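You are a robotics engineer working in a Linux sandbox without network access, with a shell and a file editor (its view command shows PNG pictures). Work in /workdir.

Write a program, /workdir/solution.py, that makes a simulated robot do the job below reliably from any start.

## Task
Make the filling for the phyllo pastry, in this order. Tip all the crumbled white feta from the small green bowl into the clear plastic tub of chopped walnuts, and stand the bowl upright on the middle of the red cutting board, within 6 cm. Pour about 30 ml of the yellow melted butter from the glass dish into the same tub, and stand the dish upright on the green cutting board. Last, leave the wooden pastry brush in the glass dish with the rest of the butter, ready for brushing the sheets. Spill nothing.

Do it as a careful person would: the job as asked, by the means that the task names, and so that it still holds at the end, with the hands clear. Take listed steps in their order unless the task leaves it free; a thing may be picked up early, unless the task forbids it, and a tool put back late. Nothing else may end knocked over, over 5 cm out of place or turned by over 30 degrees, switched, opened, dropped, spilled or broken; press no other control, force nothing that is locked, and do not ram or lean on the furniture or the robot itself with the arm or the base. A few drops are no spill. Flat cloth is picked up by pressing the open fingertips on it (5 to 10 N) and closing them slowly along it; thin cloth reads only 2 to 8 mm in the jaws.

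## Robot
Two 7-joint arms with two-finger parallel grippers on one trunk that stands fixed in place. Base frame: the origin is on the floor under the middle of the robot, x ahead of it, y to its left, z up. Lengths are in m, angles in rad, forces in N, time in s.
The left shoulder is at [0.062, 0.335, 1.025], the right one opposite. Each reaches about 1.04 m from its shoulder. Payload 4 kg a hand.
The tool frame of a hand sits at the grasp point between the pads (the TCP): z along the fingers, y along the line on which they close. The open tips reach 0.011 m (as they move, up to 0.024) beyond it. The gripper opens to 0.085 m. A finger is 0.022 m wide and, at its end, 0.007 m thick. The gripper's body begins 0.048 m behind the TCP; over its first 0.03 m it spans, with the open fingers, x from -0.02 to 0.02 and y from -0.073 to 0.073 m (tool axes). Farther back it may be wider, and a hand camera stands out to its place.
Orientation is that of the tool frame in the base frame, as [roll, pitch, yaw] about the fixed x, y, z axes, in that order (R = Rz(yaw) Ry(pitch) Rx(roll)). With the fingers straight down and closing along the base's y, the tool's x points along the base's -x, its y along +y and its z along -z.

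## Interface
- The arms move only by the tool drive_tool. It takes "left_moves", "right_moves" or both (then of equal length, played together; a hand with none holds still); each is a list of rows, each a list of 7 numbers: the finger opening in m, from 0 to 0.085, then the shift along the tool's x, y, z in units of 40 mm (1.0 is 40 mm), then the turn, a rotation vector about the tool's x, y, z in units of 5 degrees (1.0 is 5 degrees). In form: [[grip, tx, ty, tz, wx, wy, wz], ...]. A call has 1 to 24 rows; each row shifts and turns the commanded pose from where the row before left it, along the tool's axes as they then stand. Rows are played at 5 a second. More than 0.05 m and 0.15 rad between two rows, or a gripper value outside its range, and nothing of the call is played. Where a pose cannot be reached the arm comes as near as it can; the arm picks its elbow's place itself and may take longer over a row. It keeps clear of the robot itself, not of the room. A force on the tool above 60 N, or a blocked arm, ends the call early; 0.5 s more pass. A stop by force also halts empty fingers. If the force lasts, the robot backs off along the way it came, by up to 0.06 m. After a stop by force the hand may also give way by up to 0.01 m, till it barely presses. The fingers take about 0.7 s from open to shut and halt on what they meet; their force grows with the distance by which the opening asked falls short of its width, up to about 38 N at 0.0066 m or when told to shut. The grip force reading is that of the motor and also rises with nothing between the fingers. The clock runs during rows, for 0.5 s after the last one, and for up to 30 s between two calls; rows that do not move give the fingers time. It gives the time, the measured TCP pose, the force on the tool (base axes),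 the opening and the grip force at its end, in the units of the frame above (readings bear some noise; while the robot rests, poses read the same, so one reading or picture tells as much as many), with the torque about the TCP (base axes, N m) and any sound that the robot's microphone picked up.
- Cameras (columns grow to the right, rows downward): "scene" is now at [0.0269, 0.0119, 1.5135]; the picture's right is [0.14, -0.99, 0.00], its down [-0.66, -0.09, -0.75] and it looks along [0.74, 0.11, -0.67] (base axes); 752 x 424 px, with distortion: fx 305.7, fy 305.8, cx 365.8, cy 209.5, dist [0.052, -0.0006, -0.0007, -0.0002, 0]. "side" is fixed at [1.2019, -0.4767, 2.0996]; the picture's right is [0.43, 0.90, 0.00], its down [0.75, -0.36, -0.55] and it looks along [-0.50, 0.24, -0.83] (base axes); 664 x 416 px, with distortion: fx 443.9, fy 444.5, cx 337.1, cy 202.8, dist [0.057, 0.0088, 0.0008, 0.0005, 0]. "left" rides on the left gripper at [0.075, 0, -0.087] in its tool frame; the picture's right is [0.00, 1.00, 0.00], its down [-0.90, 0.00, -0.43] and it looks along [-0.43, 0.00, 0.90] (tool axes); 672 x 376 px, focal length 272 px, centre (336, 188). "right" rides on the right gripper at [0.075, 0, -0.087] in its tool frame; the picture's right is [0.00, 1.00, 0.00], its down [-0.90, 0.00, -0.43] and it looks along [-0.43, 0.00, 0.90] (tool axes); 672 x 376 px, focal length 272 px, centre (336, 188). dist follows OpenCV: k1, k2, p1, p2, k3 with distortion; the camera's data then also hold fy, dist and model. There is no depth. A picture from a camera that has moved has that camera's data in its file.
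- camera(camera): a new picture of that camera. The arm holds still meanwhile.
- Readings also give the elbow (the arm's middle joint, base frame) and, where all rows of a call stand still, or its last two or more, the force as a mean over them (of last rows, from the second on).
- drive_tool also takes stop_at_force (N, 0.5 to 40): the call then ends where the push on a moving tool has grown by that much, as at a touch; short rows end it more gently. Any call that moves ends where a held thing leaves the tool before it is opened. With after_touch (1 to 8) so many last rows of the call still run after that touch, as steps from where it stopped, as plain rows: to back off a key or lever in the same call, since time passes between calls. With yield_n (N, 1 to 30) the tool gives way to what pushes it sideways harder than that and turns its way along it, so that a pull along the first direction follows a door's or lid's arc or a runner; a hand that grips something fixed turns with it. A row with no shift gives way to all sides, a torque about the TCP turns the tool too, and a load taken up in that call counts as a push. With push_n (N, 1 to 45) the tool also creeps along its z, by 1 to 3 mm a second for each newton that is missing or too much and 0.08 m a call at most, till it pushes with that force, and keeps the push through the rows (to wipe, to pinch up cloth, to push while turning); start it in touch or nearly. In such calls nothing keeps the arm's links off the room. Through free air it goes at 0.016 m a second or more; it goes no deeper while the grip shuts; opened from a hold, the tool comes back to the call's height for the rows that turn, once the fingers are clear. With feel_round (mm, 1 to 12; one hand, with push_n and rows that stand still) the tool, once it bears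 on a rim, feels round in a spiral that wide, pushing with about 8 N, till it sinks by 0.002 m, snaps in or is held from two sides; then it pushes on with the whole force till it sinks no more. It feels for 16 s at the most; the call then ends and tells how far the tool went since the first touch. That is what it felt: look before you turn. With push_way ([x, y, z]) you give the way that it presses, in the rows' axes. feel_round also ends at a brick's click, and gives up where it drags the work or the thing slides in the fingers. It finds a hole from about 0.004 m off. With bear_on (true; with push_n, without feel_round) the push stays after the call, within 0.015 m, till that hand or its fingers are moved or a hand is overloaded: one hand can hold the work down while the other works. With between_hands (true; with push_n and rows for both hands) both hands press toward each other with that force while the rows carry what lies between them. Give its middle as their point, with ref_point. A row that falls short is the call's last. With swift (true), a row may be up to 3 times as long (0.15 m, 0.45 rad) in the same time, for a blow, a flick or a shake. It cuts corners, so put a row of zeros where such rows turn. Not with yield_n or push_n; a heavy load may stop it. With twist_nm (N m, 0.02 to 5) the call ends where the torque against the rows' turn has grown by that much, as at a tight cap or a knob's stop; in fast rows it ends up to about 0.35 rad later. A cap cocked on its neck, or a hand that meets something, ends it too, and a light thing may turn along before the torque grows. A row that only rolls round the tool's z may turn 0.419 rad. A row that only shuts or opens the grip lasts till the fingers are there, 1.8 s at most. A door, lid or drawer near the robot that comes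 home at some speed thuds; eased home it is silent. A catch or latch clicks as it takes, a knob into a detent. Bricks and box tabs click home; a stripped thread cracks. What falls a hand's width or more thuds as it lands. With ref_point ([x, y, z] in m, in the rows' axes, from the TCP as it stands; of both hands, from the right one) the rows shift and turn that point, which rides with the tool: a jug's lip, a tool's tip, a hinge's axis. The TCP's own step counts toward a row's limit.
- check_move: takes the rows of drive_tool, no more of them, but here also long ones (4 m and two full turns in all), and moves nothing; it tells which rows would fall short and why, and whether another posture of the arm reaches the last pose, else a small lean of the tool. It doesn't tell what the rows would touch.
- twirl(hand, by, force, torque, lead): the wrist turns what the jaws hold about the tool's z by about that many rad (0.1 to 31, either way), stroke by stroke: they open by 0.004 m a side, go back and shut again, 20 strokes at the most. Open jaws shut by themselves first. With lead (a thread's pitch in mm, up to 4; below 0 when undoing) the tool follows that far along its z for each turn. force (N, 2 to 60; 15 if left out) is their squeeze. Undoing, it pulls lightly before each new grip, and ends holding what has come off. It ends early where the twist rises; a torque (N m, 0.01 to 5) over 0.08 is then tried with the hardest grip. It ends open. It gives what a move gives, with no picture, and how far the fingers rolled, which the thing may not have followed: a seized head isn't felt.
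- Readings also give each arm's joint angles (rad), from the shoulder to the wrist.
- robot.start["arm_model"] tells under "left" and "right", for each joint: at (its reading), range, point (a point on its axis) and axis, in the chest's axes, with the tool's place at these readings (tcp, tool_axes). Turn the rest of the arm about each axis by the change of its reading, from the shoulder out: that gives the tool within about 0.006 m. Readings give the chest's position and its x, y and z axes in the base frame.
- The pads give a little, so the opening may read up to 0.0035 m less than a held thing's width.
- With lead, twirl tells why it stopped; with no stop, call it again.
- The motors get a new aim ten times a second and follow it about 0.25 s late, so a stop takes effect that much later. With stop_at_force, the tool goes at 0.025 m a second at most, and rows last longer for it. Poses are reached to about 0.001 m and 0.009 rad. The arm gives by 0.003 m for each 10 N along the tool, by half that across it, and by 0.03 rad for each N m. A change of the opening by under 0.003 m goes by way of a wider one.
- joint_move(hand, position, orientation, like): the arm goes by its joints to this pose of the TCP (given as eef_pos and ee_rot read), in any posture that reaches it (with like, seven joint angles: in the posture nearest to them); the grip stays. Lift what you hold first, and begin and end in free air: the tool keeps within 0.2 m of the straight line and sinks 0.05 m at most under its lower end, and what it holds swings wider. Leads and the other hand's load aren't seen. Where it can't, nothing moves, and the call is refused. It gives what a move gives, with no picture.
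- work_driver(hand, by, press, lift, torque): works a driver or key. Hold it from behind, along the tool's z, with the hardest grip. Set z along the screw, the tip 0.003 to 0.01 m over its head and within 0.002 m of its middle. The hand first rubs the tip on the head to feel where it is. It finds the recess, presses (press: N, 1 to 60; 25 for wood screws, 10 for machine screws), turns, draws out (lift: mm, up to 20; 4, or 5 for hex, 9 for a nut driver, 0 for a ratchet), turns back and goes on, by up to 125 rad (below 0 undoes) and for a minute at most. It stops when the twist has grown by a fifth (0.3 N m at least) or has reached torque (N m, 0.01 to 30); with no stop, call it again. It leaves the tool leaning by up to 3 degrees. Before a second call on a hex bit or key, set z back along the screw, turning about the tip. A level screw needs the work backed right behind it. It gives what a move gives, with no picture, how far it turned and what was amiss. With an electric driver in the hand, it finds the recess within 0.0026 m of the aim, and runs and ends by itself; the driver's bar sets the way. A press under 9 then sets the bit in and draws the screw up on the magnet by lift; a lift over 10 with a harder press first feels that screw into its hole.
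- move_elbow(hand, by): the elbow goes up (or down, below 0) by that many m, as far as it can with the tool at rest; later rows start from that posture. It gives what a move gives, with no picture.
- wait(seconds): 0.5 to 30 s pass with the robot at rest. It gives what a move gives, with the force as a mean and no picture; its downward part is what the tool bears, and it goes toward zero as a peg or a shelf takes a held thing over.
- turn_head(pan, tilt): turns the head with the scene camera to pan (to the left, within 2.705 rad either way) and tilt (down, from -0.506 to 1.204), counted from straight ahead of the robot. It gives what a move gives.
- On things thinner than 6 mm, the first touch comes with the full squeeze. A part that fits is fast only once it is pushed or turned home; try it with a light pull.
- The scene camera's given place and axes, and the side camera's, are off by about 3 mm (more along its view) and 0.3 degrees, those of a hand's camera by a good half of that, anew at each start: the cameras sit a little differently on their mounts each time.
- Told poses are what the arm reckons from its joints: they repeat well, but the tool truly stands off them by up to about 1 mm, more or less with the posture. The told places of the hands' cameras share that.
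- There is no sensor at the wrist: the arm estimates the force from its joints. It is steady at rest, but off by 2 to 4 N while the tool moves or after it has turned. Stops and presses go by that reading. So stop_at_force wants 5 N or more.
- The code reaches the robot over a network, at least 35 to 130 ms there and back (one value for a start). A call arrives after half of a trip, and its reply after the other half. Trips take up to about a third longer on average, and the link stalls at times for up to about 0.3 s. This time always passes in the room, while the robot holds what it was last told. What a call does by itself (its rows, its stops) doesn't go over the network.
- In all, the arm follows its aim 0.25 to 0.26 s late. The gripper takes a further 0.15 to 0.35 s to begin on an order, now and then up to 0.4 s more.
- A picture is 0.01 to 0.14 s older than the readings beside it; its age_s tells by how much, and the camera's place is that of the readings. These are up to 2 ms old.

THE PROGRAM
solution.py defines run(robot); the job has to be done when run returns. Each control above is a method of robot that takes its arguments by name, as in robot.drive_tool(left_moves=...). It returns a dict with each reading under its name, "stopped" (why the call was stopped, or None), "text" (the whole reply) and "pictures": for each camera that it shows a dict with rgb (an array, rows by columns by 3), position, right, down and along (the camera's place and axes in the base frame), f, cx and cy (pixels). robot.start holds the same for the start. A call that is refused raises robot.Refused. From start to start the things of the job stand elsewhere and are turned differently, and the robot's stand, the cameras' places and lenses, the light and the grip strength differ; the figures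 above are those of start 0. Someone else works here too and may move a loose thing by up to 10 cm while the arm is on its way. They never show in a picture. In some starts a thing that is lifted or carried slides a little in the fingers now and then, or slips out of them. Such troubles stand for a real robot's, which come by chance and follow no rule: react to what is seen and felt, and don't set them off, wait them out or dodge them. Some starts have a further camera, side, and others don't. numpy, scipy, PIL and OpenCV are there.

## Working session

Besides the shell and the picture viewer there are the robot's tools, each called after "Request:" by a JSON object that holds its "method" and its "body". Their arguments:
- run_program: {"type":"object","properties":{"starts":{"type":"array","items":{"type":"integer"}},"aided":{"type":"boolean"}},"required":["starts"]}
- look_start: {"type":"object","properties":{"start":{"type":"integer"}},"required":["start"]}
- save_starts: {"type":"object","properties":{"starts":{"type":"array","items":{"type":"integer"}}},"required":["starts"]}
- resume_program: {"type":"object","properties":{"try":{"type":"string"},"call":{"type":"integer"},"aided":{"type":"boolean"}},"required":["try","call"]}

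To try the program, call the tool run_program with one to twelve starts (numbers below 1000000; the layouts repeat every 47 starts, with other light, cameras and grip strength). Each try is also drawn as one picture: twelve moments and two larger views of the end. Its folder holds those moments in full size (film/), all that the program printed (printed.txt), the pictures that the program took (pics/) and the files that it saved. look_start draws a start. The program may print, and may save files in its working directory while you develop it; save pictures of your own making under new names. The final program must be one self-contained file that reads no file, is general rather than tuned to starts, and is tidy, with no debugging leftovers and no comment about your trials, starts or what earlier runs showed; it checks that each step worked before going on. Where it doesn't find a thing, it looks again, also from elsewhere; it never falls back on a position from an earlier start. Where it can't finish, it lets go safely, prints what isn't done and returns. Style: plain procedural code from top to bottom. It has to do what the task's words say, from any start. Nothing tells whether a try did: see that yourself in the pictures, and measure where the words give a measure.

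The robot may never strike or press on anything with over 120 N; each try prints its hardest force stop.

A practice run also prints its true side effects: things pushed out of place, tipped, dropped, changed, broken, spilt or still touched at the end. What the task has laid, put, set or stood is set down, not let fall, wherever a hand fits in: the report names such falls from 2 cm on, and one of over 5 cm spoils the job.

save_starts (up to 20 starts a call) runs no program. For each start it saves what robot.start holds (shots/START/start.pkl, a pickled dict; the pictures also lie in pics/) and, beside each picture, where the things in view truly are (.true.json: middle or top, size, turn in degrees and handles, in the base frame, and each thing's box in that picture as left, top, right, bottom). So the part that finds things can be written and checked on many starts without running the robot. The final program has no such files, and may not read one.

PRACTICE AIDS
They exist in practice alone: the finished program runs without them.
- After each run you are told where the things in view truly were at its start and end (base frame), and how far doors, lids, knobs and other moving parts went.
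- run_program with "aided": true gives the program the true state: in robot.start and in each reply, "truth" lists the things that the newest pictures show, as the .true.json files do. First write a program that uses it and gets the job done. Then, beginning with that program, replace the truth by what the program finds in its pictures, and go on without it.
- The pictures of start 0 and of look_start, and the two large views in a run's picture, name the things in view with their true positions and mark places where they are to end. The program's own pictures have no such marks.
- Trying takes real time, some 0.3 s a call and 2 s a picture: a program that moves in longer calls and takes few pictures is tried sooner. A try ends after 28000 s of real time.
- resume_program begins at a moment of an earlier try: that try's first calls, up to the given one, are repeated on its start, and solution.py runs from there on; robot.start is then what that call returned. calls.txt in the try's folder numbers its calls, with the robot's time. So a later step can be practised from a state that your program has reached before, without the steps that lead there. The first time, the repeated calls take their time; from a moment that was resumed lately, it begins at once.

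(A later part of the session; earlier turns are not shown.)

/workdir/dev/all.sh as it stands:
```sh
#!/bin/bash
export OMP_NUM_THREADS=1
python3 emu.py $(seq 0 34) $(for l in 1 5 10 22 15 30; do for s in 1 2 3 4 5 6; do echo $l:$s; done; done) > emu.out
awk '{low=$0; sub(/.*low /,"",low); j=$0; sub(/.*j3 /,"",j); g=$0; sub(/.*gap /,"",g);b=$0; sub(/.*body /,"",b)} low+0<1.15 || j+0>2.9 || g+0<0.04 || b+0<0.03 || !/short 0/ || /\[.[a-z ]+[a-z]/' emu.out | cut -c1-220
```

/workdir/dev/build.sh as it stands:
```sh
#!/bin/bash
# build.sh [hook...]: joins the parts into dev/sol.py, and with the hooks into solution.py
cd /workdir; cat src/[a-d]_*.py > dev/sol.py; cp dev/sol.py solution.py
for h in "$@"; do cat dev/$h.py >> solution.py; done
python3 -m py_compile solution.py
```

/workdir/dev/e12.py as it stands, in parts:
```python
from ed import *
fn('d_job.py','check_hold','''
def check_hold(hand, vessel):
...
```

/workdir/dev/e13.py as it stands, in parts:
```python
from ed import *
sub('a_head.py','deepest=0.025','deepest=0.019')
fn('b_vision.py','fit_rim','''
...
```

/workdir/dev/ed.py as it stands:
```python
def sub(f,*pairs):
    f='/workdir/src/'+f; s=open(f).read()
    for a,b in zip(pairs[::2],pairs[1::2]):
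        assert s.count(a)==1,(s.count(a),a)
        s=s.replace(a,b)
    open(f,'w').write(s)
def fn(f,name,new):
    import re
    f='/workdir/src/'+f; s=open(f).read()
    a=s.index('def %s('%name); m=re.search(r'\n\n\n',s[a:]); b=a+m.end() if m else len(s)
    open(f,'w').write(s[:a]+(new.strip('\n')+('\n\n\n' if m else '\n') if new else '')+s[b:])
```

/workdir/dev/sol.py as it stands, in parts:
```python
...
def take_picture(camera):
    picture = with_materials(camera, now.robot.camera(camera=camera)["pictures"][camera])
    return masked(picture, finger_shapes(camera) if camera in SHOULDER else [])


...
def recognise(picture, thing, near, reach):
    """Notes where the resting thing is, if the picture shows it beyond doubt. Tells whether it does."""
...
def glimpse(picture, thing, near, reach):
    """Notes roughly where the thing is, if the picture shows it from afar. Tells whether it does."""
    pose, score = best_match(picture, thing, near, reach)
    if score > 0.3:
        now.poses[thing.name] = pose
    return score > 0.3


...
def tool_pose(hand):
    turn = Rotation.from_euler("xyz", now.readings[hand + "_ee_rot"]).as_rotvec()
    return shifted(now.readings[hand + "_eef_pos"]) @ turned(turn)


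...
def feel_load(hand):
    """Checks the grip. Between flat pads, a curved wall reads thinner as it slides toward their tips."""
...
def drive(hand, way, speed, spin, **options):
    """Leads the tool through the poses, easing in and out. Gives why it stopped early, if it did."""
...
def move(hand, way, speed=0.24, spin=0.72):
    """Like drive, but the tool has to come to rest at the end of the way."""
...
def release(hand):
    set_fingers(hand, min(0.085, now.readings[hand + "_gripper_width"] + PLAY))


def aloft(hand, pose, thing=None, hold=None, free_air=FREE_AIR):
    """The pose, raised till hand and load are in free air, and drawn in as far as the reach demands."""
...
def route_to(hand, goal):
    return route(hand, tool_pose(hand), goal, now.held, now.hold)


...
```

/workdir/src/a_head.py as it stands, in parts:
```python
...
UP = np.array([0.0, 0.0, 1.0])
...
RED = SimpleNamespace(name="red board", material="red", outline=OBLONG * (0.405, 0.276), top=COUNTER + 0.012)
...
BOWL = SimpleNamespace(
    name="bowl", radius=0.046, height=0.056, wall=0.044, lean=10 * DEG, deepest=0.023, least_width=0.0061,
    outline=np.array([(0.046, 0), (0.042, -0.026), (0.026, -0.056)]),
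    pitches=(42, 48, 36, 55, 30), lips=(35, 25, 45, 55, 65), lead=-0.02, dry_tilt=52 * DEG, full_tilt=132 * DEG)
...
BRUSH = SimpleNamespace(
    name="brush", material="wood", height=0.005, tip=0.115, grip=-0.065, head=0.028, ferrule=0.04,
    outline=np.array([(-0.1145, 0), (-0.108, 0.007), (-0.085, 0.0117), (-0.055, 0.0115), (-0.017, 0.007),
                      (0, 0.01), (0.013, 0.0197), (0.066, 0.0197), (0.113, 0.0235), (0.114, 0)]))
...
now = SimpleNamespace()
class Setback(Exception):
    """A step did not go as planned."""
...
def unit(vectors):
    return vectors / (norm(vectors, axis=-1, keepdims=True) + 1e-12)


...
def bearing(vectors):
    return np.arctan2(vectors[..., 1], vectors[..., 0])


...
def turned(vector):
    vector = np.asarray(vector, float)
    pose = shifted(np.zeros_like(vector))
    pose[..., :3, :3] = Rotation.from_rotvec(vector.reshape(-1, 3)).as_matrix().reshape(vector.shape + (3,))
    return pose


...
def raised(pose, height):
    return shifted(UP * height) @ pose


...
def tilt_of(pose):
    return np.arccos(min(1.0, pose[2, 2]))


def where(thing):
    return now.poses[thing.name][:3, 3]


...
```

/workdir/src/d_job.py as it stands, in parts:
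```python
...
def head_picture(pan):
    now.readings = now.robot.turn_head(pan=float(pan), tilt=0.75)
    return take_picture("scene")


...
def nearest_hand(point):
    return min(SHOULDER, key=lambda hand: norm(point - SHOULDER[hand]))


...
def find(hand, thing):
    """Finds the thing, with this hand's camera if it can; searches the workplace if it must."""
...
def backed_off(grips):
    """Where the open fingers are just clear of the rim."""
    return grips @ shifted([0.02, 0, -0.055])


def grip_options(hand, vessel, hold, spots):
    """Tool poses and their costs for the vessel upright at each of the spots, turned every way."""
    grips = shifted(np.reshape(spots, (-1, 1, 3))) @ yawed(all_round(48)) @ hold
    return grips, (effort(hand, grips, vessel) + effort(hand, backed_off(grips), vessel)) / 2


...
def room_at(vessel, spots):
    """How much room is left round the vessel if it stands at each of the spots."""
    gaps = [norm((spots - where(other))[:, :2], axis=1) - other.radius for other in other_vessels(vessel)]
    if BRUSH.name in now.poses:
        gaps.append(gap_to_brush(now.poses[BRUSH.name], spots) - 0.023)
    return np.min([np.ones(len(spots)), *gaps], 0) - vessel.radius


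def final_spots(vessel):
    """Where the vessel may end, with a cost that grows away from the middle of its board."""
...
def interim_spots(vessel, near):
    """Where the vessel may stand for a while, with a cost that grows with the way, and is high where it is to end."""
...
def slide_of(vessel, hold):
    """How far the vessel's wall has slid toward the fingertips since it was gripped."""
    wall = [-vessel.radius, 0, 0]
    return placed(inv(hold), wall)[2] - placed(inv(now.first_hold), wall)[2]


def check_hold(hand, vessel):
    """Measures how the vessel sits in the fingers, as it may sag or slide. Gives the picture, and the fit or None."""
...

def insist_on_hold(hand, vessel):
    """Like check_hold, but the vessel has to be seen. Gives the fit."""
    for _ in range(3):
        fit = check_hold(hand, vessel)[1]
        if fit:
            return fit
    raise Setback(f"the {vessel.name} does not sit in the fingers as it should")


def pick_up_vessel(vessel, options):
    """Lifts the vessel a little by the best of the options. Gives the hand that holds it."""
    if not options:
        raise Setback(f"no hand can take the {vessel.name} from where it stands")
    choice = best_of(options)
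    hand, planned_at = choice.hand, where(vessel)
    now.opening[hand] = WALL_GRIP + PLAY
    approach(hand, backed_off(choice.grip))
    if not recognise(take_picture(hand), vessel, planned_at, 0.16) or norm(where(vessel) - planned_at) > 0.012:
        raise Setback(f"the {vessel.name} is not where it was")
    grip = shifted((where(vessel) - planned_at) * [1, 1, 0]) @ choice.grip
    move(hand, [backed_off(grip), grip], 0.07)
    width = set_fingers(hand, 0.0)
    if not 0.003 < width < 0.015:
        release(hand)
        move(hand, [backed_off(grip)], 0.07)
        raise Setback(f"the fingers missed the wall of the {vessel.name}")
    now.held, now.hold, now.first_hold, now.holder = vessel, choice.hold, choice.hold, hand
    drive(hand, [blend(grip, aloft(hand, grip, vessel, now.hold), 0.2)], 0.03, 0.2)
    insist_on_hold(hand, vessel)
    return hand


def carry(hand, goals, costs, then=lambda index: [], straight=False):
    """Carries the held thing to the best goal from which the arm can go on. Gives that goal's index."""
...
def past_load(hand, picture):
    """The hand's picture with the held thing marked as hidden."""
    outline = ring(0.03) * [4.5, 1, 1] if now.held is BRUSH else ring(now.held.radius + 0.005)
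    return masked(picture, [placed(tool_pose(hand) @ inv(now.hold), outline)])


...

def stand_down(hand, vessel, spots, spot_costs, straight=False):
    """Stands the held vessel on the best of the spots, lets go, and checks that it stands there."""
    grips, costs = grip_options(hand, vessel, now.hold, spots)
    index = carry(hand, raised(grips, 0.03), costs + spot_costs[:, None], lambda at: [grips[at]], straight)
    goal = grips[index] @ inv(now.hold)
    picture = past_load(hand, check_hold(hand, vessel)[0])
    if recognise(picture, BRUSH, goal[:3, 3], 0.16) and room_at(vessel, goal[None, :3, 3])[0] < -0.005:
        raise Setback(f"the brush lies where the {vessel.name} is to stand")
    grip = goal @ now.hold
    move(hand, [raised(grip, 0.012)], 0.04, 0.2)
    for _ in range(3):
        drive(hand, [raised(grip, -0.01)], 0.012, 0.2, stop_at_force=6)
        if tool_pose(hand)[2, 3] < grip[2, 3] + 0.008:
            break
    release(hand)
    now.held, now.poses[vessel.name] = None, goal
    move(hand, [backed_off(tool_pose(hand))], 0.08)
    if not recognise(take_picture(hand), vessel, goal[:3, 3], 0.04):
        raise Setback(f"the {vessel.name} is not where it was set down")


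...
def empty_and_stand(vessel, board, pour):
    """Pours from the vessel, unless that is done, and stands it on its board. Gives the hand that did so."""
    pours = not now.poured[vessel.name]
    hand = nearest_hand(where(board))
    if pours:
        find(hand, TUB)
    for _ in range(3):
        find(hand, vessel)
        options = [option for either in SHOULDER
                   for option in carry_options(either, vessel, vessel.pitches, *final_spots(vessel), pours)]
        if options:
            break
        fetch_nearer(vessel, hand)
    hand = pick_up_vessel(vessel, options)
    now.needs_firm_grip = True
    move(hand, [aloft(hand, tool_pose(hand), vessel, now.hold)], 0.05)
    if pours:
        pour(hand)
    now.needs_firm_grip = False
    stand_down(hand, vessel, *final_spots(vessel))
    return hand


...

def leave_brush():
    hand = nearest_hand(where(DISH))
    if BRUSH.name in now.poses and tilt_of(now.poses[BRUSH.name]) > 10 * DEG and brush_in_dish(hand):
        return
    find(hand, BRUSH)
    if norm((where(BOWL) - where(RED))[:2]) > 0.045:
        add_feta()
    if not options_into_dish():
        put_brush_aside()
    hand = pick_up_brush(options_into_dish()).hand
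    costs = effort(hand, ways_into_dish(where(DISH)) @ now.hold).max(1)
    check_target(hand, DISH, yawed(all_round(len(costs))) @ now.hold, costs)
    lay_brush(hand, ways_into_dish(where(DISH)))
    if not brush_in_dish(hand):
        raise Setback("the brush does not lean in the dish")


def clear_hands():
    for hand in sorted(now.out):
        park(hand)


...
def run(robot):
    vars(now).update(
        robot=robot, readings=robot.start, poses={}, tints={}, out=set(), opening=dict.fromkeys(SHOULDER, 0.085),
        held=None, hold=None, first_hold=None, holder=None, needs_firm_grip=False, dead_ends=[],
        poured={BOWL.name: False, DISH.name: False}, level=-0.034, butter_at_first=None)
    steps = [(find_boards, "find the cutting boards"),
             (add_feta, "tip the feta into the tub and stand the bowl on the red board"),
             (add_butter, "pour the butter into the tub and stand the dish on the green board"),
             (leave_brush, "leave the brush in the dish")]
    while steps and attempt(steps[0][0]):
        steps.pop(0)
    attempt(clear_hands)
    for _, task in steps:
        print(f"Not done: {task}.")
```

```bash
cd /workdir/dev && cat > e1.py <<'E'
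from ed import *
sub('a_head.py','deepest=0.023, least_width=0.0061','deepest=0.019, least_width=0.0058')
fn('d_job.py','insist_on_hold','''
def insist_on_hold(hand, vessel):
    """Checks that the vessel is seen and felt to sit deep in the fingers. Gives the fit."""
    feel_load(hand)
    for _ in range(3):
        fit = check_hold(hand, vessel)[1]
        if fit and slide_of(vessel, now.hold) < 0.016:
            return fit
    raise Setback(f"the {vessel.name} does not sit in the fingers as it should")
''')
sub('d_job.py',
'''0.2)], 0.03, 0.2)
    insist_on_hold(hand, vessel)
''','''0.2)], 0.03, 0.2)
    now.needs_firm_grip = True
    insist_on_hold(hand, vessel)
''',
'''    now.needs_firm_grip = True
    move(hand, [aloft(''','''    move(hand, [aloft(''',
'''        pour(hand)
    now.needs_firm_grip = False
''','''        pour(hand)
''')
fn('d_job.py','stand_down','''
def touch_down(hand, vessel, goal):
    """Lowers the held vessel to the goal till it bears there, lets go, and checks that it stands."""
    grip = goal @ now.hold
    for _ in range(3):
        drive(hand, [raised(grip, -0.01)], 0.012, 0.2, stop_at_force=6)
        if tool_pose(hand)[2, 3] < grip[2, 3] + 0.008:
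            break
    release(hand)
    now.held, now.poses[vessel.name] = None, goal
    move(hand, [backed_off(tool_pose(hand))], 0.08)
    if not recognise(take_picture(hand), vessel, goal[:3, 3], 0.04):
        raise Setback(f"the {vessel.name} is not where it was set down")


def stand_down(hand, vessel, spots, spot_costs, straight=False):
    """Stands the held vessel on the best of the spots."""
    now.needs_firm_grip = False
    grips, costs = grip_options(hand, vessel, now.hold, spots)
    index = carry(hand, raised(grips, 0.03), costs + spot_costs[:, None], lambda at: [grips[at]], straight)
    goal = grips[index] @ inv(now.hold)
    picture = past_load(hand, check_hold(hand, vessel)[0])
    if recognise(picture, BRUSH, goal[:3, 3], 0.16) and room_at(vessel, goal[None, :3, 3])[0] < -0.005:
        raise Setback(f"the brush lies where the {vessel.name} is to stand")
    move(hand, [raised(goal @ now.hold, 0.012)], 0.04, 0.2)
    touch_down(hand, vessel, goal)
''')
fn('d_job.py','let_go','''
def put_vessel_down(hand, vessel):
    """Levels the held vessel and stands it right below if it is barely lifted, else on a free spot nearby."""
    pose = tool_pose(hand) @ inv(now.hold)
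    level = pose @ turned(unit(np.cross(UP, pose[2, :3])) * tilt_of(pose))
    if norm(pose[:3, 3] - where(vessel)) < 0.04:
        touch_down(hand, vessel, raised(level, where(vessel)[2] - level[2, 3]))
    else:
        drive(hand, [aloft(hand, level @ now.hold, vessel, now.hold)], 0.05, 0.3)
        spots, costs = final_spots(vessel) if now.poured[vessel.name] else interim_spots(vessel, pose[:3, 3])
        stand_down(hand, vessel, spots, costs)


def let_go():
    """Sets down whatever is held, and opens the fingers."""
    now.needs_firm_grip = False
    if now.held is BRUSH:
        move(now.holder, route_to(now.holder, raised(now.poses[BRUSH.name] @ now.hold, 0.002)), 0.1)
    elif now.held:
        put_vessel_down(now.holder, now.held)
    now.held = None
    for hand in sorted(now.out):
        if now.opening[hand] == 0:
            release(hand)
''')
sub('d_job.py','''def put_vessel_down(''','''def check_bowl():
    """A last look from the head, as someone may have moved the bowl meanwhile."""
    clear_hands()
    if not glimpse(head_picture(bearing(where(RED))), BOWL, where(RED), 0.16):
        find(nearest_hand(where(RED)), BOWL)
    if bowl_is_astray():
        empty_and_stand(BOWL, RED, tip_feta)


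def put_vessel_down(''',
'''    if norm((where(BOWL) - where(RED))[:2]) > 0.045:
''','''    if bowl_is_astray():
''',
'''def leave_brush():''','''def bowl_is_astray():
    return norm((where(BOWL) - where(RED))[:2]) > 0.04


def leave_brush():''',
'''(leave_brush, "leave the brush in the dish")]''','''(leave_brush, "leave the brush in the dish"),
             (check_bowl, "check that the bowl still stands on the middle of the red board")]''')
E
python3 e1.py; ./build.sh; awk 'length>120{print FILENAME": "FNR}' sol.py; ./all.sh;  FAKE=2 ./all.sh | grep -v "short 0.*\[\('F[0-9]*', '. [0-9]*s',* *\)*\]"; ./fl.sh 1:1 14
```

```text
  1:1 tub [0.37 0.45] t 243 low 1.26 j3 3.1 gap 0.14 body 0.15 short 1 joint 4 elbow 3 chk 0 0 0 0 0 0 0 
  5:2 tub [0.4  0.37] t 265 low 1.13 j3 1.7 gap 0.08 body 0.14 short 0 joint 4 elbow 8 chk 22 0 0 0 0 0 0 
  1:3 tub [0.31 0.44] t 344 low 1.19 j3 3.1 gap 0.11 body 0.15 short 1 joint 6 elbow 3 chk 0 0 0 0 0 0 0 ['F70', 'R 11s', 'F209', 'R 12s']
  1:6 tub [0.37 0.42] t 334 low 1.17 j3 3.1 gap 0.14 body 0.12 short 1 joint 4 elbow 8 chk 0 0 0 0 0 0 0 ['F73', 'R 11s', 'F208', 'R 17s']
 10:1 tub [0.36 0.33] t 412 low 1.23 j3 2.3 gap 0.08 body 0.11 short 2 joint 4 elbow 10 chk 0 0 0 0 0 0 0 ['F67', 'R 16s', 'the left hand fell short', 'R 27s', 'F302', 'R 15s']
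 10:6 tub [0.33 0.39] t 434 low 1.23 j3 2.6 gap 0.08 body 0.13 short 2 joint 5 elbow 9 chk 0 0 0 0 0 0 0 ['F67', 'R 16s', 'the left hand fell short', 'R 27s', 'F299', 'R 16s']
 22:3 tub [0.37 0.34] t 453 low 1.20 j3 3.1 gap 0.07 body 0.10 short 1 joint 4 elbow 12 chk 0 0 0 0 0 0 0 ['F77', 'R 11s', 'the left hand fell short', 'G 25s', 'F356', 'R 14s']
 65 drive l [0.79 0.45 1.11] [-0.5 0.8 -0.2 0.9 -0.6 1.1 1.4] el 1.33 bowl 
 67 drive l [0.72 0.39 1.12] [0.2 0.3 0.4 1.6 -0.3 0.4 0.4] el 1.42 bowl 
 70 drive l [0.5 0.43 1.13] [1.9 0.2 1.9 2. 0.6 0.7 -0.9] el 1.43 bowl 
 72 drive l [0.27 0.47 1.13] [2.2 0.6 2.5 2.2 0.4 1. -0.9] el 1.36 bowl 
 74 drive l [0.43 0.37 1.1 ] [1.6 0.6 1.6 1.8 0.2 1.1 -1.2] el 1.36 bowl 
 77 drive l [0.43 0.38 1.12] [1.9 0.3 2.1 1.8 0.1 1.1 -1.1] el 1.42 bowl 
 80 drive l [0.42 0.4 1.13] [2.2 0.3 2.7 1.9 -0.4 1.1 -0.7] el 1.43 bowl 
 84 drive l [0.4 0.43 1.13] [2. 0.1 3.1 2. -0.8 1.3 -0.2] el 1.44 bowl 
 87 drive l [0.39 0.47 1.12] [1.8 -0.2 3.1 2. -1. 1.6 0.1] el 1.44 bowl 
 91 drive l [0.38 0.5 1.1 ] [1.7 -0.6 3. 2.1 -1.1 1.8 0.2] el 1.38 bowl 
 94 drive l [0.4 0.45 1.14] [1.8 0. 3. 2. -0.9 1.5 -0.1] el 1.45 bowl 
 97 drive l [0.42 0.39 1.14] [1.9 0.4 2.5 1.8 -0.4 1.2 -0.7] el 1.42 bowl 
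 100 drive l [0.43 0.37 1.12] [1.5 0.8 1.8 1.8 0. 1.1 -0.9] el 1.32 bowl 
 102 drive l [0.58 0.32 1.11] [1.3 0.8 1.5 1.5 -0.1 1.1 -0.8] el 1.31 bowl 
 104 drive l [0.66 0.29 1.04] [1.1 0.9 1.4 1.4 -0.2 0.9 -0.8] el 1.28 bowl 
 105 drive l [0.66 0.29 1.03] [1.1 0.9 1.3 1.5 -0.2 0.9 -0.8] el 1.27 bowl 
```

```bash
cd /workdir/dev && ./build.sh hook
```

```text
(no output)
```

Request:
{"method": "run_program", "body": {"starts": [81,70,49,144,145,152,153,155,158,160,166,169], "aided": true}}

```text
start 81: the program ran to its end; ended at 443 s after 258 calls; force stops 0; side effects: none; picture: runs/029_start81/film.png
truly, at the start (base frame, m): pinch bowl middle [0.964, -0.336, 0.968], turned 63.0 degrees; deli tub middle [0.499, 0.269, 0.982], turned -114.0 degrees; red cutting board top [0.624, -0.189, 0.952], turned 82.0 degrees; butter dish middle [1.014, 0.033, 0.968], turned 33.0 degrees; green cutting board top [0.753, 0.465, 0.956], turned 90.0 degrees; pastry brush middle [0.648, -0.213, 0.957], turned 75.0 degrees; cutting board middle [0.624, -0.169, 0.946], turned 82.0 degrees; serving spoon middle [0.738, -0.484, 0.95], turned -17.0 degrees
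truly, at the end (base frame, m): pinch bowl middle [0.625, -0.171, 0.98], turned -129.0 degrees; deli tub middle [0.499, 0.269, 0.982], turned -114.0 degrees; red cutting board top [0.624, -0.189, 0.952], turned 82.0 degrees; butter dish middle [0.751, 0.47, 0.984], turned 10.0 degrees; green cutting board top [0.753, 0.465, 0.956], turned 90.0 degrees; pastry brush middle [0.806, 0.438, 1.021], turned 149.0 degrees
truly, parts that move: cutlery drawer slides from 0 (shut) to 320 (open) mm: 0 at the start, 0 to 0 on the way, 0 at the end; rear right hob knob turns from 0 (shut) to 240 (open) degrees: 0 at the start, 0 to 0 on the way, 0 at the end; rear left hob knob turns from 0 (shut) to 240 (open) degrees: 0 at the start, 0 to 0 on the way, 0 at the end; front left hob knob turns from 0 (shut) to 240 (open) degrees: 0 at the start, 0 to 0 on the way, 0 at the end; front right hob knob turns from 0 (shut) to 240 (open) degrees: 0 at the start, 0 to 0 on the way, 0 at the end; kitchen scale tare button slides from 0 (shut) to 2 (open) mm: -0 at the start, -0 to -0 on the way, -0 at the end

start 70: the program ran to its end; ended at 315 s after 191 calls; force stops 0; side effects: none; picture: runs/029_start70/film.png
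truly, at the start (base frame, m): pinch bowl middle [0.954, -0.32, 0.968], turned -89.0 degrees; deli tub middle [0.447, 0.183, 0.982], turned 115.0 degrees; red cutting board top [0.574, -0.289, 0.952], turned 82.0 degrees; butter dish middle [0.969, -0.074, 0.968], turned 11.0 degrees; green cutting board top [0.703, 0.365, 0.956], turned 90.0 degrees; pastry brush middle [0.564, -0.227, 0.957], turned 164.0 degrees; rear right hob knob middle [0.629, 0.133, 0.956], turned to 0.0 degrees (shut 0.0, open 240.0)
truly, at the end (base frame, m): pinch bowl middle [0.569, -0.271, 0.98], turned -141.0 degrees; deli tub middle [0.447, 0.183, 0.982], turned 115.0 degrees; red cutting board top [0.574, -0.289, 0.952], turned 82.0 degrees; butter dish middle [0.669, 0.376, 0.984], turned 41.0 degrees; green cutting board top [0.703, 0.365, 0.956], turned 90.0 degrees; pastry brush middle [0.724, 0.345, 1.021], turned 150.0 degrees; plastic wrapper middle [0.612, 0.745, 0.951], its own corners [[0.718, 0.691, 0.945], [0.743, 0.801, 0.944], [0.502, 0.811, 0.94], [0.49, 0.676, 0.94]], 70% lying open; serving spoon middle [0.688, -0.584, 0.95], turned -17.0 degrees
truly, parts that move: rear right hob knob turns from 0 (shut) to 240 (open) degrees: 0 at the start, 0 to 0 on the way, 0 at the end; cutlery drawer slides from 0 (shut) to 320 (open) mm: 0 at the start, 0 to 0 on the way, 0 at the end; rear left hob knob turns from 0 (shut) to 240 (open) degrees: 0 at the start, 0 to 0 on the way, 0 at the end; front left hob knob turns from 0 (shut) to 240 (open) degrees: 0 at the start, 0 to 0 on the way, 0 at the end; front right hob knob turns from 0 (shut) to 240 (open) degrees: 0 at the start, 0 to 0 on the way, 0 at the end
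26 Setback: the brush is not where it was

start 49: the program ran to its end; ended at 418 s after 278 calls; force stops 0; side effects: none; picture: runs/029_start49/film.png
truly, at the start (base frame, m): pinch bowl middle [0.919, -0.352, 0.968], turned 38.0 degrees; deli tub middle [0.547, 0.16, 0.982], turned -156.0 degrees; red cutting board top [0.674, -0.239, 0.952], turned 82.0 degrees; butter dish middle [0.965, -0.002, 0.968], turned -46.0 degrees; green cutting board top [0.803, 0.415, 0.956], turned 90.0 degrees; pastry brush middle [0.663, -0.217, 0.957], turned 175.0 degrees
truly, at the end (base frame, m): pinch bowl middle [0.68, -0.22, 0.98], turned 149.0 degrees; deli tub middle [0.547, 0.16, 0.982], turned -156.0 degrees; red cutting board top [0.674, -0.239, 0.952], turned 82.0 degrees; butter dish middle [0.806, 0.424, 0.984], turned 10.0 degrees; green cutting board top [0.803, 0.415, 0.956], turned 90.0 degrees; pastry brush middle [0.743, 0.425, 1.021], turned 0.0 degrees
truly, parts that move: cutlery drawer slides from 0 (shut) to 320 (open) mm: 0 at the start, 0 to 0 on the way, 0 at the end; rear right hob knob turns from 0 (shut) to 240 (open) degrees: 0 at the start, 0 to 0 on the way, 0 at the end; rear left hob knob turns from 0 (shut) to 240 (open) degrees: 0 at the start, 0 to 0 on the way, 0 at the end; front left hob knob turns from 0 (shut) to 240 (open) degrees: 0 at the start, 0 to 0 on the way, 0 at the end; front right hob knob turns from 0 (shut) to 240 (open) degrees: 0 at the start, 0 to 0 on the way, 0 at the end; kitchen scale tare button slides from 0 (shut) to 2 (open) mm: -0 at the start, -0 to -0 on the way, -0 at the end
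32 Setback: the fingers missed the brush
84 Setback: the bowl has slid in the fingers
108 Setback: no hand can take the bowl from where it stands

start 144: the program ran to its end; ended at 297 s after 179 calls; force stops 0; side effects: none; picture: runs/029_start144/film.png
truly, at the start (base frame, m): pinch bowl middle [0.822, -0.243, 0.968], turned -1.0 degrees; deli tub middle [0.452, 0.204, 0.982], turned 90.0 degrees; red cutting board top [0.474, -0.089, 0.952], turned 82.0 degrees; butter dish middle [0.8, 0.027, 0.968], turned -180.0 degrees; green cutting board top [0.603, 0.565, 0.956], turned 90.0 degrees; pastry brush middle [0.445, -0.053, 0.957], turned -153.0 degrees; serving spoon middle [0.588, -0.384, 0.95], turned -17.0 degrees; cutting board middle [0.474, -0.069, 0.946], turned 82.0 degrees; cutlery drawer middle [0.464, -0.47, 0.783], slid to 0.0 (shut 0.0, open 0.32); rear right hob knob middle [0.529, 0.333, 0.956], turned to 0.0 degrees (shut 0.0, open 240.0)
truly, at the end (base frame, m): pinch bowl middle [0.473, -0.074, 0.98], turned -52.0 degrees; deli tub middle [0.452, 0.204, 0.982], turned 90.0 degrees; red cutting board top [0.474, -0.089, 0.952], turned 82.0 degrees; butter dish middle [0.599, 0.566, 0.984], turned -147.0 degrees; green cutting board top [0.603, 0.565, 0.956], turned 90.0 degrees; pastry brush middle [0.629, 0.621, 1.021], turned -119.0 degrees; cutting board middle [0.603, 0.577, 0.95], turned 91.0 degrees; plastic wrapper middle [0.512, 0.945, 0.951], its own corners [[0.618, 0.891, 0.945], [0.643, 1.001, 0.944], [0.402, 1.011, 0.94], [0.39, 0.876, 0.94]], 70% lying open
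truly, parts that move: cutlery drawer slides from 0 (shut) to 320 (open) mm: 0 at the start, 0 to 0 on the way, 0 at the end; rear right hob knob turns from 0 (shut) to 240 (open) degrees: 0 at the start, 0 to 0 on the way, 0 at the end; rear left hob knob turns from 0 (shut) to 240 (open) degrees: 0 at the start, 0 to 0 on the way, 0 at the end; front left hob knob turns from 0 (shut) to 240 (open) degrees: 0 at the start, 0 to 0 on the way, 0 at the end; front right hob knob turns from 0 (shut) to 240 (open) degrees: 0 at the start, 0 to 0 on the way, 0 at the end; kitchen scale tare button slides from 0 (shut) to 2 (open) mm: -0 at the start, -0 to -0 on the way, -0 at the end

start 145: the program ran to its end; ended at 301 s after 176 calls; force stops 0; side effects: none; picture: runs/029_start145/film.png
truly, at the start (base frame, m): pinch bowl middle [0.895, -0.296, 0.968], turned 74.0 degrees; deli tub middle [0.502, 0.054, 0.982], turned 90.0 degrees; red cutting board top [0.524, -0.239, 0.952], turned 82.0 degrees; butter dish middle [0.927, 0.014, 0.968], turned -69.0 degrees; green cutting board top [0.653, 0.415, 0.956], turned 90.0 degrees; pastry brush middle [0.526, -0.191, 0.957], turned 121.0 degrees; rear right hob knob middle [0.579, 0.183, 0.956], turned to 0.0 degrees (shut 0.0, open 240.0); serving spoon middle [0.638, -0.534, 0.95], turned -17.0 degrees; rear left hob knob middle [0.664, 0.184, 0.956], turned to 0.0 degrees (shut 0.0, open 240.0)
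truly, at the end (base frame, m): pinch bowl middle [0.525, -0.216, 0.98], turned 28.0 degrees; deli tub middle [0.502, 0.054, 0.982], turned 90.0 degrees; red cutting board top [0.524, -0.239, 0.952], turned 82.0 degrees; butter dish middle [0.656, 0.423, 0.984], turned -94.0 degrees; green cutting board top [0.653, 0.415, 0.956], turned 90.0 degrees; pastry brush middle [0.701, 0.468, 1.021], turned -135.0 degrees; plastic wrapper middle [0.562, 0.796, 0.951], its own corners [[0.668, 0.741, 0.945], [0.692, 0.851, 0.944], [0.452, 0.861, 0.94], [0.439, 0.726, 0.94]], 70% lying open; serving spoon middle [0.638, -0.534, 0.95], turned -17.0 degrees
truly, parts that move: rear right hob knob turns from 0 (shut) to 240 (open) degrees: 0 at the start, 0 to 0 on the way, 0 at the end; rear left hob knob turns from 0 (shut) to 240 (open) degrees: 0 at the start, 0 to 0 on the way, 0 at the end; cutlery drawer slides from 0 (shut) to 320 (open) mm: 0 at the start, 0 to 0 on the way, 0 at the end; front left hob knob turns from 0 (shut) to 240 (open) degrees: 0 at the start, 0 to 0 on the way, 0 at the end; front right hob knob turns from 0 (shut) to 240 (open) degrees: 0 at the start, 0 to 0 on the way, 0 at the end

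start 152: the program ran to its end; ended at 314 s after 181 calls; force stops 0; side effects: none; picture: runs/029_start152/film.png
truly, at the start (base frame, m): pinch bowl middle [0.897, -0.321, 0.968], turned -162.0 degrees; deli tub middle [0.508, 0.118, 0.982], turned 164.0 degrees; red cutting board top [0.624, -0.239, 0.952], turned 82.0 degrees; butter dish middle [0.978, -0.116, 0.968], turned 168.0 degrees; green cutting board top [0.753, 0.415, 0.956], turned 90.0 degrees; pastry brush middle [0.528, -0.234, 0.957], turned 93.0 degrees
truly, at the end (base frame, m): pinch bowl middle [0.621, -0.226, 0.98], turned -61.0 degrees; deli tub middle [0.508, 0.118, 0.982], turned 164.0 degrees; red cutting board top [0.624, -0.239, 0.952], turned 82.0 degrees; butter dish middle [0.691, 0.365, 0.984], turned -154.0 degrees; green cutting board top [0.753, 0.415, 0.956], turned 90.0 degrees; pastry brush middle [0.737, 0.409, 1.021], turned -135.0 degrees; plastic wrapper middle [0.662, 0.795, 0.951], its own corners [[0.768, 0.741, 0.945], [0.793, 0.851, 0.944], [0.552, 0.861, 0.94], [0.54, 0.726, 0.94]], 70% lying open
truly, parts that move: cutlery drawer slides from 0 (shut) to 320 (open) mm: 0 at the start, 0 to 0 on the way, 0 at the end; rear right hob knob turns from 0 (shut) to 240 (open) degrees: 0 at the start, 0 to 0 on the way, 0 at the end; rear left hob knob turns from 0 (shut) to 240 (open) degrees: 0 at the start, 0 to 0 on the way, 0 at the end; front left hob knob turns from 0 (shut) to 240 (open) degrees: 0 at the start, 0 to 0 on the way, 0 at the end; front right hob knob turns from 0 (shut) to 240 (open) degrees: 0 at the start, 0 to 0 on the way, 0 at the end; kitchen scale tare button slides from 0 (shut) to 2 (open) mm: -0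 at the start, -0 to -0 on the way, -0 at the end

start 153: the program ran to its end; ended at 307 s after 186 calls; force stops 0; side effects: none; picture: runs/029_start153/film.png
truly, at the start (base frame, m): pinch bowl middle [0.872, -0.221, 0.968], turned -100.0 degrees; deli tub middle [0.552, 0.104, 0.982], turned 90.0 degrees; red cutting board top [0.574, -0.189, 0.952], turned 82.0 degrees; butter dish middle [0.863, -0.068, 0.968], turned -27.0 degrees; green cutting board top [0.703, 0.465, 0.956], turned 90.0 degrees; pastry brush middle [0.593, -0.098, 0.957], turned -20.0 degrees; cutting board middle [0.574, -0.169, 0.946], turned 82.0 degrees; rear right hob knob middle [0.629, 0.233, 0.956], turned to 0.0 degrees (shut 0.0, open 240.0)
truly, at the end (base frame, m): pinch bowl middle [0.571, -0.168, 0.98], turned -158.0 degrees; deli tub middle [0.552, 0.104, 0.982], turned 90.0 degrees; red cutting board top [0.574, -0.189, 0.952], turned 82.0 degrees; butter dish middle [0.707, 0.473, 0.984], turned -40.0 degrees; green cutting board top [0.703, 0.465, 0.956], turned 90.0 degrees; pastry brush middle [0.751, 0.518, 1.021], turned -135.0 degrees; plastic wrapper middle [0.612, 0.846, 0.951], its own corners [[0.718, 0.791, 0.945], [0.742, 0.901, 0.944], [0.502, 0.911, 0.94], [0.489, 0.776, 0.94]], 70% lying open
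truly, parts that move: rear right hob knob turns from 0 (shut) to 240 (open) degrees: 0 at the start, 0 to 0 on the way, 0 at the end; cutlery drawer slides from 0 (shut) to 320 (open) mm: 0 at the start, 0 to 0 on the way, 0 at the end; rear left hob knob turns from 0 (shut) to 240 (open) degrees: 0 at the start, 0 to 0 on the way, 0 at the end; front left hob knob turns from 0 (shut) to 240 (open) degrees: 0 at the start, 0 to 0 on the way, 0 at the end; front right hob knob turns from 0 (shut) to 240 (open) degrees: 0 at the start, 0 to 0 on the way, 0 at the end

start 155: the program ran to its end; ended at 267 s after 159 calls; force stops 0; side effects: none; picture: runs/029_start155/film.png
truly, at the start (base frame, m): pinch bowl middle [0.944, -0.323, 0.968], turned 33.0 degrees; deli tub middle [0.514, 0.126, 0.982], turned -69.0 degrees; red cutting board top [0.624, -0.239, 0.952], turned 82.0 degrees; butter dish middle [0.944, -0.048, 0.968], turned 66.0 degrees; green cutting board top [0.753, 0.415, 0.956], turned 90.0 degrees; pastry brush middle [0.587, -0.295, 0.957], turned -20.0 degrees; rear right hob knob middle [0.679, 0.183, 0.956], turned to 0.0 degrees (shut 0.0, open 240.0); cutting board middle [0.753, 0.427, 0.95], turned 91.0 degrees
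truly, at the end (base frame, m): pinch bowl middle [0.628, -0.216, 0.98], turned -6.0 degrees; deli tub middle [0.514, 0.126, 0.982], turned -68.0 degrees; red cutting board top [0.624, -0.239, 0.952], turned 82.0 degrees; butter dish middle [0.76, 0.425, 0.984], turned 44.0 degrees; green cutting board top [0.753, 0.415, 0.956], turned 90.0 degrees; pastry brush middle [0.699, 0.409, 1.021], turned 16.0 degrees; plastic wrapper middle [0.662, 0.795, 0.951], its own corners [[0.768, 0.741, 0.945], [0.793, 0.851, 0.944], [0.552, 0.861, 0.94], [0.54, 0.726, 0.94]], 70% lying open
truly, parts that move: rear right hob knob turns from 0 (shut) to 240 (open) degrees: 0 at the start, 0 to 0 on the way, 0 at the end; cutlery drawer slides from 0 (shut) to 320 (open) mm: 0 at the start, 0 to 0 on the way, 0 at the end; rear left hob knob turns from 0 (shut) to 240 (open) degrees: 0 at the start, 0 to 0 on the way, 0 at the end; front left hob knob turns from 0 (shut) to 240 (open) degrees: 0 at the start, 0 to 0 on the way, 0 at the end; front right hob knob turns from 0 (shut) to 240 (open) degrees: 0 at the start, 0 to 0 on the way, 0 at the end; kitchen scale tare button slides from 0 (shut) to 2 (open) mm: -0 at the start, -0 to -0 on the way, -0 at the end

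start 158: the program ran to its end; ended at 285 s after 169 calls; force stops 0; side effects: none; picture: runs/029_start158/film.png
truly, at the start (base frame, m): pinch bowl middle [0.963, -0.187, 0.968], turned 161.0 degrees; deli tub middle [0.544, 0.267, 0.982], turned -167.0 degrees; red cutting board top [0.674, -0.189, 0.952], turned 82.0 degrees; butter dish middle [0.931, 0.046, 0.968], turned 169.0 degrees; green cutting board top [0.803, 0.465, 0.956], turned 90.0 degrees; pastry brush middle [0.694, -0.285, 0.957], turned 121.0 degrees; cutting board middle [0.674, -0.169, 0.946], turned 82.0 degrees; serving spoon middle [0.788, -0.484, 0.95], turned -17.0 degrees
truly, at the end (base frame, m): pinch bowl middle [0.674, -0.164, 0.98], turned 122.0 degrees; deli tub middle [0.544, 0.267, 0.982], turned -167.0 degrees; red cutting board top [0.674, -0.189, 0.952], turned 82.0 degrees; butter dish middle [0.796, 0.475, 0.984], turned -130.0 degrees; green cutting board top [0.803, 0.465, 0.956], turned 90.0 degrees; pastry brush middle [0.84, 0.52, 1.021], turned -134.0 degrees
truly, parts that move: cutlery drawer slides from 0 (shut) to 320 (open) mm: 0 at the start, 0 to 0 on the way, 0 at the end; rear right hob knob turns from 0 (shut) to 240 (open) degrees: 0 at the start, 0 to 0 on the way, 0 at the end; rear left hob knob turns from 0 (shut) to 240 (open) degrees: 0 at the start, 0 to 0 on the way, 0 at the end; front left hob knob turns from 0 (shut) to 240 (open) degrees: 0 at the start, 0 to 0 on the way, 0 at the end; front right hob knob turns from 0 (shut) to 240 (open) degrees: 0 at the start, 0 to 0 on the way, 0 at the end

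start 160: the program ran to its end; ended at 299 s after 182 calls; force stops 0; side effects: none; picture: runs/029_start160/film.png
truly, at the start (base frame, m): pinch bowl middle [0.824, -0.186, 0.968], turned -99.0 degrees; deli tub middle [0.552, 0.054, 0.982], turned 90.0 degrees; red cutting board top [0.574, -0.239, 0.952], turned 82.0 degrees; butter dish middle [0.974, -0.023, 0.968], turned -164.0 degrees; green cutting board top [0.703, 0.415, 0.956], turned 90.0 degrees; pastry brush middle [0.561, -0.173, 0.957], turned -54.0 degrees; rear right hob knob middle [0.629, 0.183, 0.956], turned to 0.0 degrees (shut 0.0, open 240.0)
truly, at the end (base frame, m): pinch bowl middle [0.575, -0.214, 0.98], turned 0.0 degrees; deli tub middle [0.552, 0.054, 0.982], turned 90.0 degrees; red cutting board top [0.574, -0.239, 0.952], turned 82.0 degrees; butter dish middle [0.706, 0.427, 0.984], turned -91.0 degrees; green cutting board top [0.703, 0.415, 0.956], turned 90.0 degrees; pastry brush middle [0.75, 0.472, 1.021], turned -135.0 degrees; plastic wrapper middle [0.612, 0.795, 0.951], its own corners [[0.718, 0.741, 0.945], [0.743, 0.851, 0.944], [0.502, 0.861, 0.94], [0.49, 0.726, 0.94]], 70% lying open; serving spoon middle [0.688, -0.534, 0.95], turned -17.0 degrees
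truly, parts that move: rear right hob knob turns from 0 (shut) to 240 (open) degrees: 0 at the start, 0 to 0 on the way, 0 at the end; cutlery drawer slides from 0 (shut) to 320 (open) mm: 0 at the start, 0 to 0 on the way, 0 at the end; rear left hob knob turns from 0 (shut) to 240 (open) degrees: 0 at the start, 0 to 0 on the way, 0 at the end; front left hob knob turns from 0 (shut) to 240 (open) degrees: 0 at the start, 0 to 0 on the way, 0 at the end; front right hob knob turns from 0 (shut) to 240 (open) degrees: 0 at the start, 0 to 0 on the way, 0 at the end

start 166: the program ran to its end; ended at 311 s after 178 calls; force stops 0; side effects: none; picture: runs/029_start166/film.png
truly, at the start (base frame, m): pinch bowl middle [0.916, -0.124, 0.968], turned -166.0 degrees; deli tub middle [0.602, 0.054, 0.982], turned 90.0 degrees; red cutting board top [0.624, -0.239, 0.952], turned 82.0 degrees; butter dish middle [0.866, 0.038, 0.968], turned -92.0 degrees; green cutting board top [0.753, 0.415, 0.956], turned 90.0 degrees; pastry brush middle [0.601, -0.155, 0.957], turned -78.0 degrees; cutting board middle [0.624, -0.219, 0.946], turned 82.0 degrees
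truly, at the end (base frame, m): pinch bowl middle [0.631, -0.218, 0.98], turned -96.0 degrees; deli tub middle [0.602, 0.054, 0.982], turned 90.0 degrees; red cutting board top [0.624, -0.239, 0.952], turned 82.0 degrees; butter dish middle [0.754, 0.428, 0.984], turned -136.0 degrees; green cutting board top [0.753, 0.415, 0.956], turned 90.0 degrees; pastry brush middle [0.798, 0.472, 1.021], turned -135.0 degrees; plastic wrapper middle [0.662, 0.795, 0.951], its own corners [[0.768, 0.741, 0.945], [0.793, 0.851, 0.944], [0.552, 0.861, 0.94], [0.54, 0.726, 0.94]], 70% lying open
truly, parts that move: cutlery drawer slides from 0 (shut) to 320 (open) mm: 0 at the start, 0 to 0 on the way, 0 at the end; rear right hob knob turns from 0 (shut) to 240 (open) degrees: 0 at the start, 0 to 0 on the way, 0 at the end; rear left hob knob turns from 0 (shut) to 240 (open) degrees: 0 at the start, 0 to 0 on the way, 0 at the end; front left hob knob turns from 0 (shut) to 240 (open) degrees: 0 at the start, 0 to 0 on the way, 0 at the end; front right hob knob turns from 0 (shut) to 240 (open) degrees: 0 at the start, 0 to 0 on the way, 0 at the end

start 169: the program ran to its end; ended at 311 s after 185 calls; force stops 0; side effects: none; picture: runs/029_start169/film.png
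truly, at the start (base frame, m): pinch bowl middle [0.947, -0.172, 0.968], turned 132.0 degrees; deli tub middle [0.457, 0.178, 0.982], turned 31.0 degrees; red cutting board top [0.574, -0.189, 0.952], turned 82.0 degrees; butter dish middle [0.983, 0.085, 0.968], turned -12.0 degrees; green cutting board top [0.703, 0.465, 0.956], turned 90.0 degrees; pastry brush middle [0.58, -0.199, 0.957], turned 84.0 degrees; cutting board middle [0.574, -0.169, 0.946], turned 82.0 degrees; rear right hob knob middle [0.629, 0.233, 0.956], turned to 0.0 degrees (shut 0.0, open 240.0)
truly, at the end (base frame, m): pinch bowl middle [0.566, -0.169, 0.98], turned 96.0 degrees; deli tub middle [0.457, 0.178, 0.982], turned 31.0 degrees; red cutting board top [0.574, -0.189, 0.952], turned 82.0 degrees; butter dish middle [0.704, 0.469, 0.984], turned -48.0 degrees; green cutting board top [0.703, 0.465, 0.956], turned 90.0 degrees; pastry brush middle [0.749, 0.513, 1.021], turned -135.0 degrees; plastic wrapper middle [0.612, 0.845, 0.951], its own corners [[0.718, 0.791, 0.945], [0.743, 0.901, 0.944], [0.502, 0.911, 0.94], [0.49, 0.776, 0.94]], 70% lying open
truly, parts that move: rear right hob knob turns from 0 (shut) to 240 (open) degrees: 0 at the start, 0 to 0 on the way, 0 at the end; cutlery drawer slides from 0 (shut) to 320 (open) mm: 0 at the start, 0 to 0 on the way, 0 at the end; rear left hob knob turns from 0 (shut) to 240 (open) degrees: 0 at the start, 0 to 0 on the way, 0 at the end; front left hob knob turns from 0 (shut) to 240 (open) degrees: 0 at the start, 0 to 0 on the way, 0 at the end; front right hob knob turns from 0 (shut) to 240 (open) degrees: 0 at the start, 0 to 0 on the way, 0 at the end
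```

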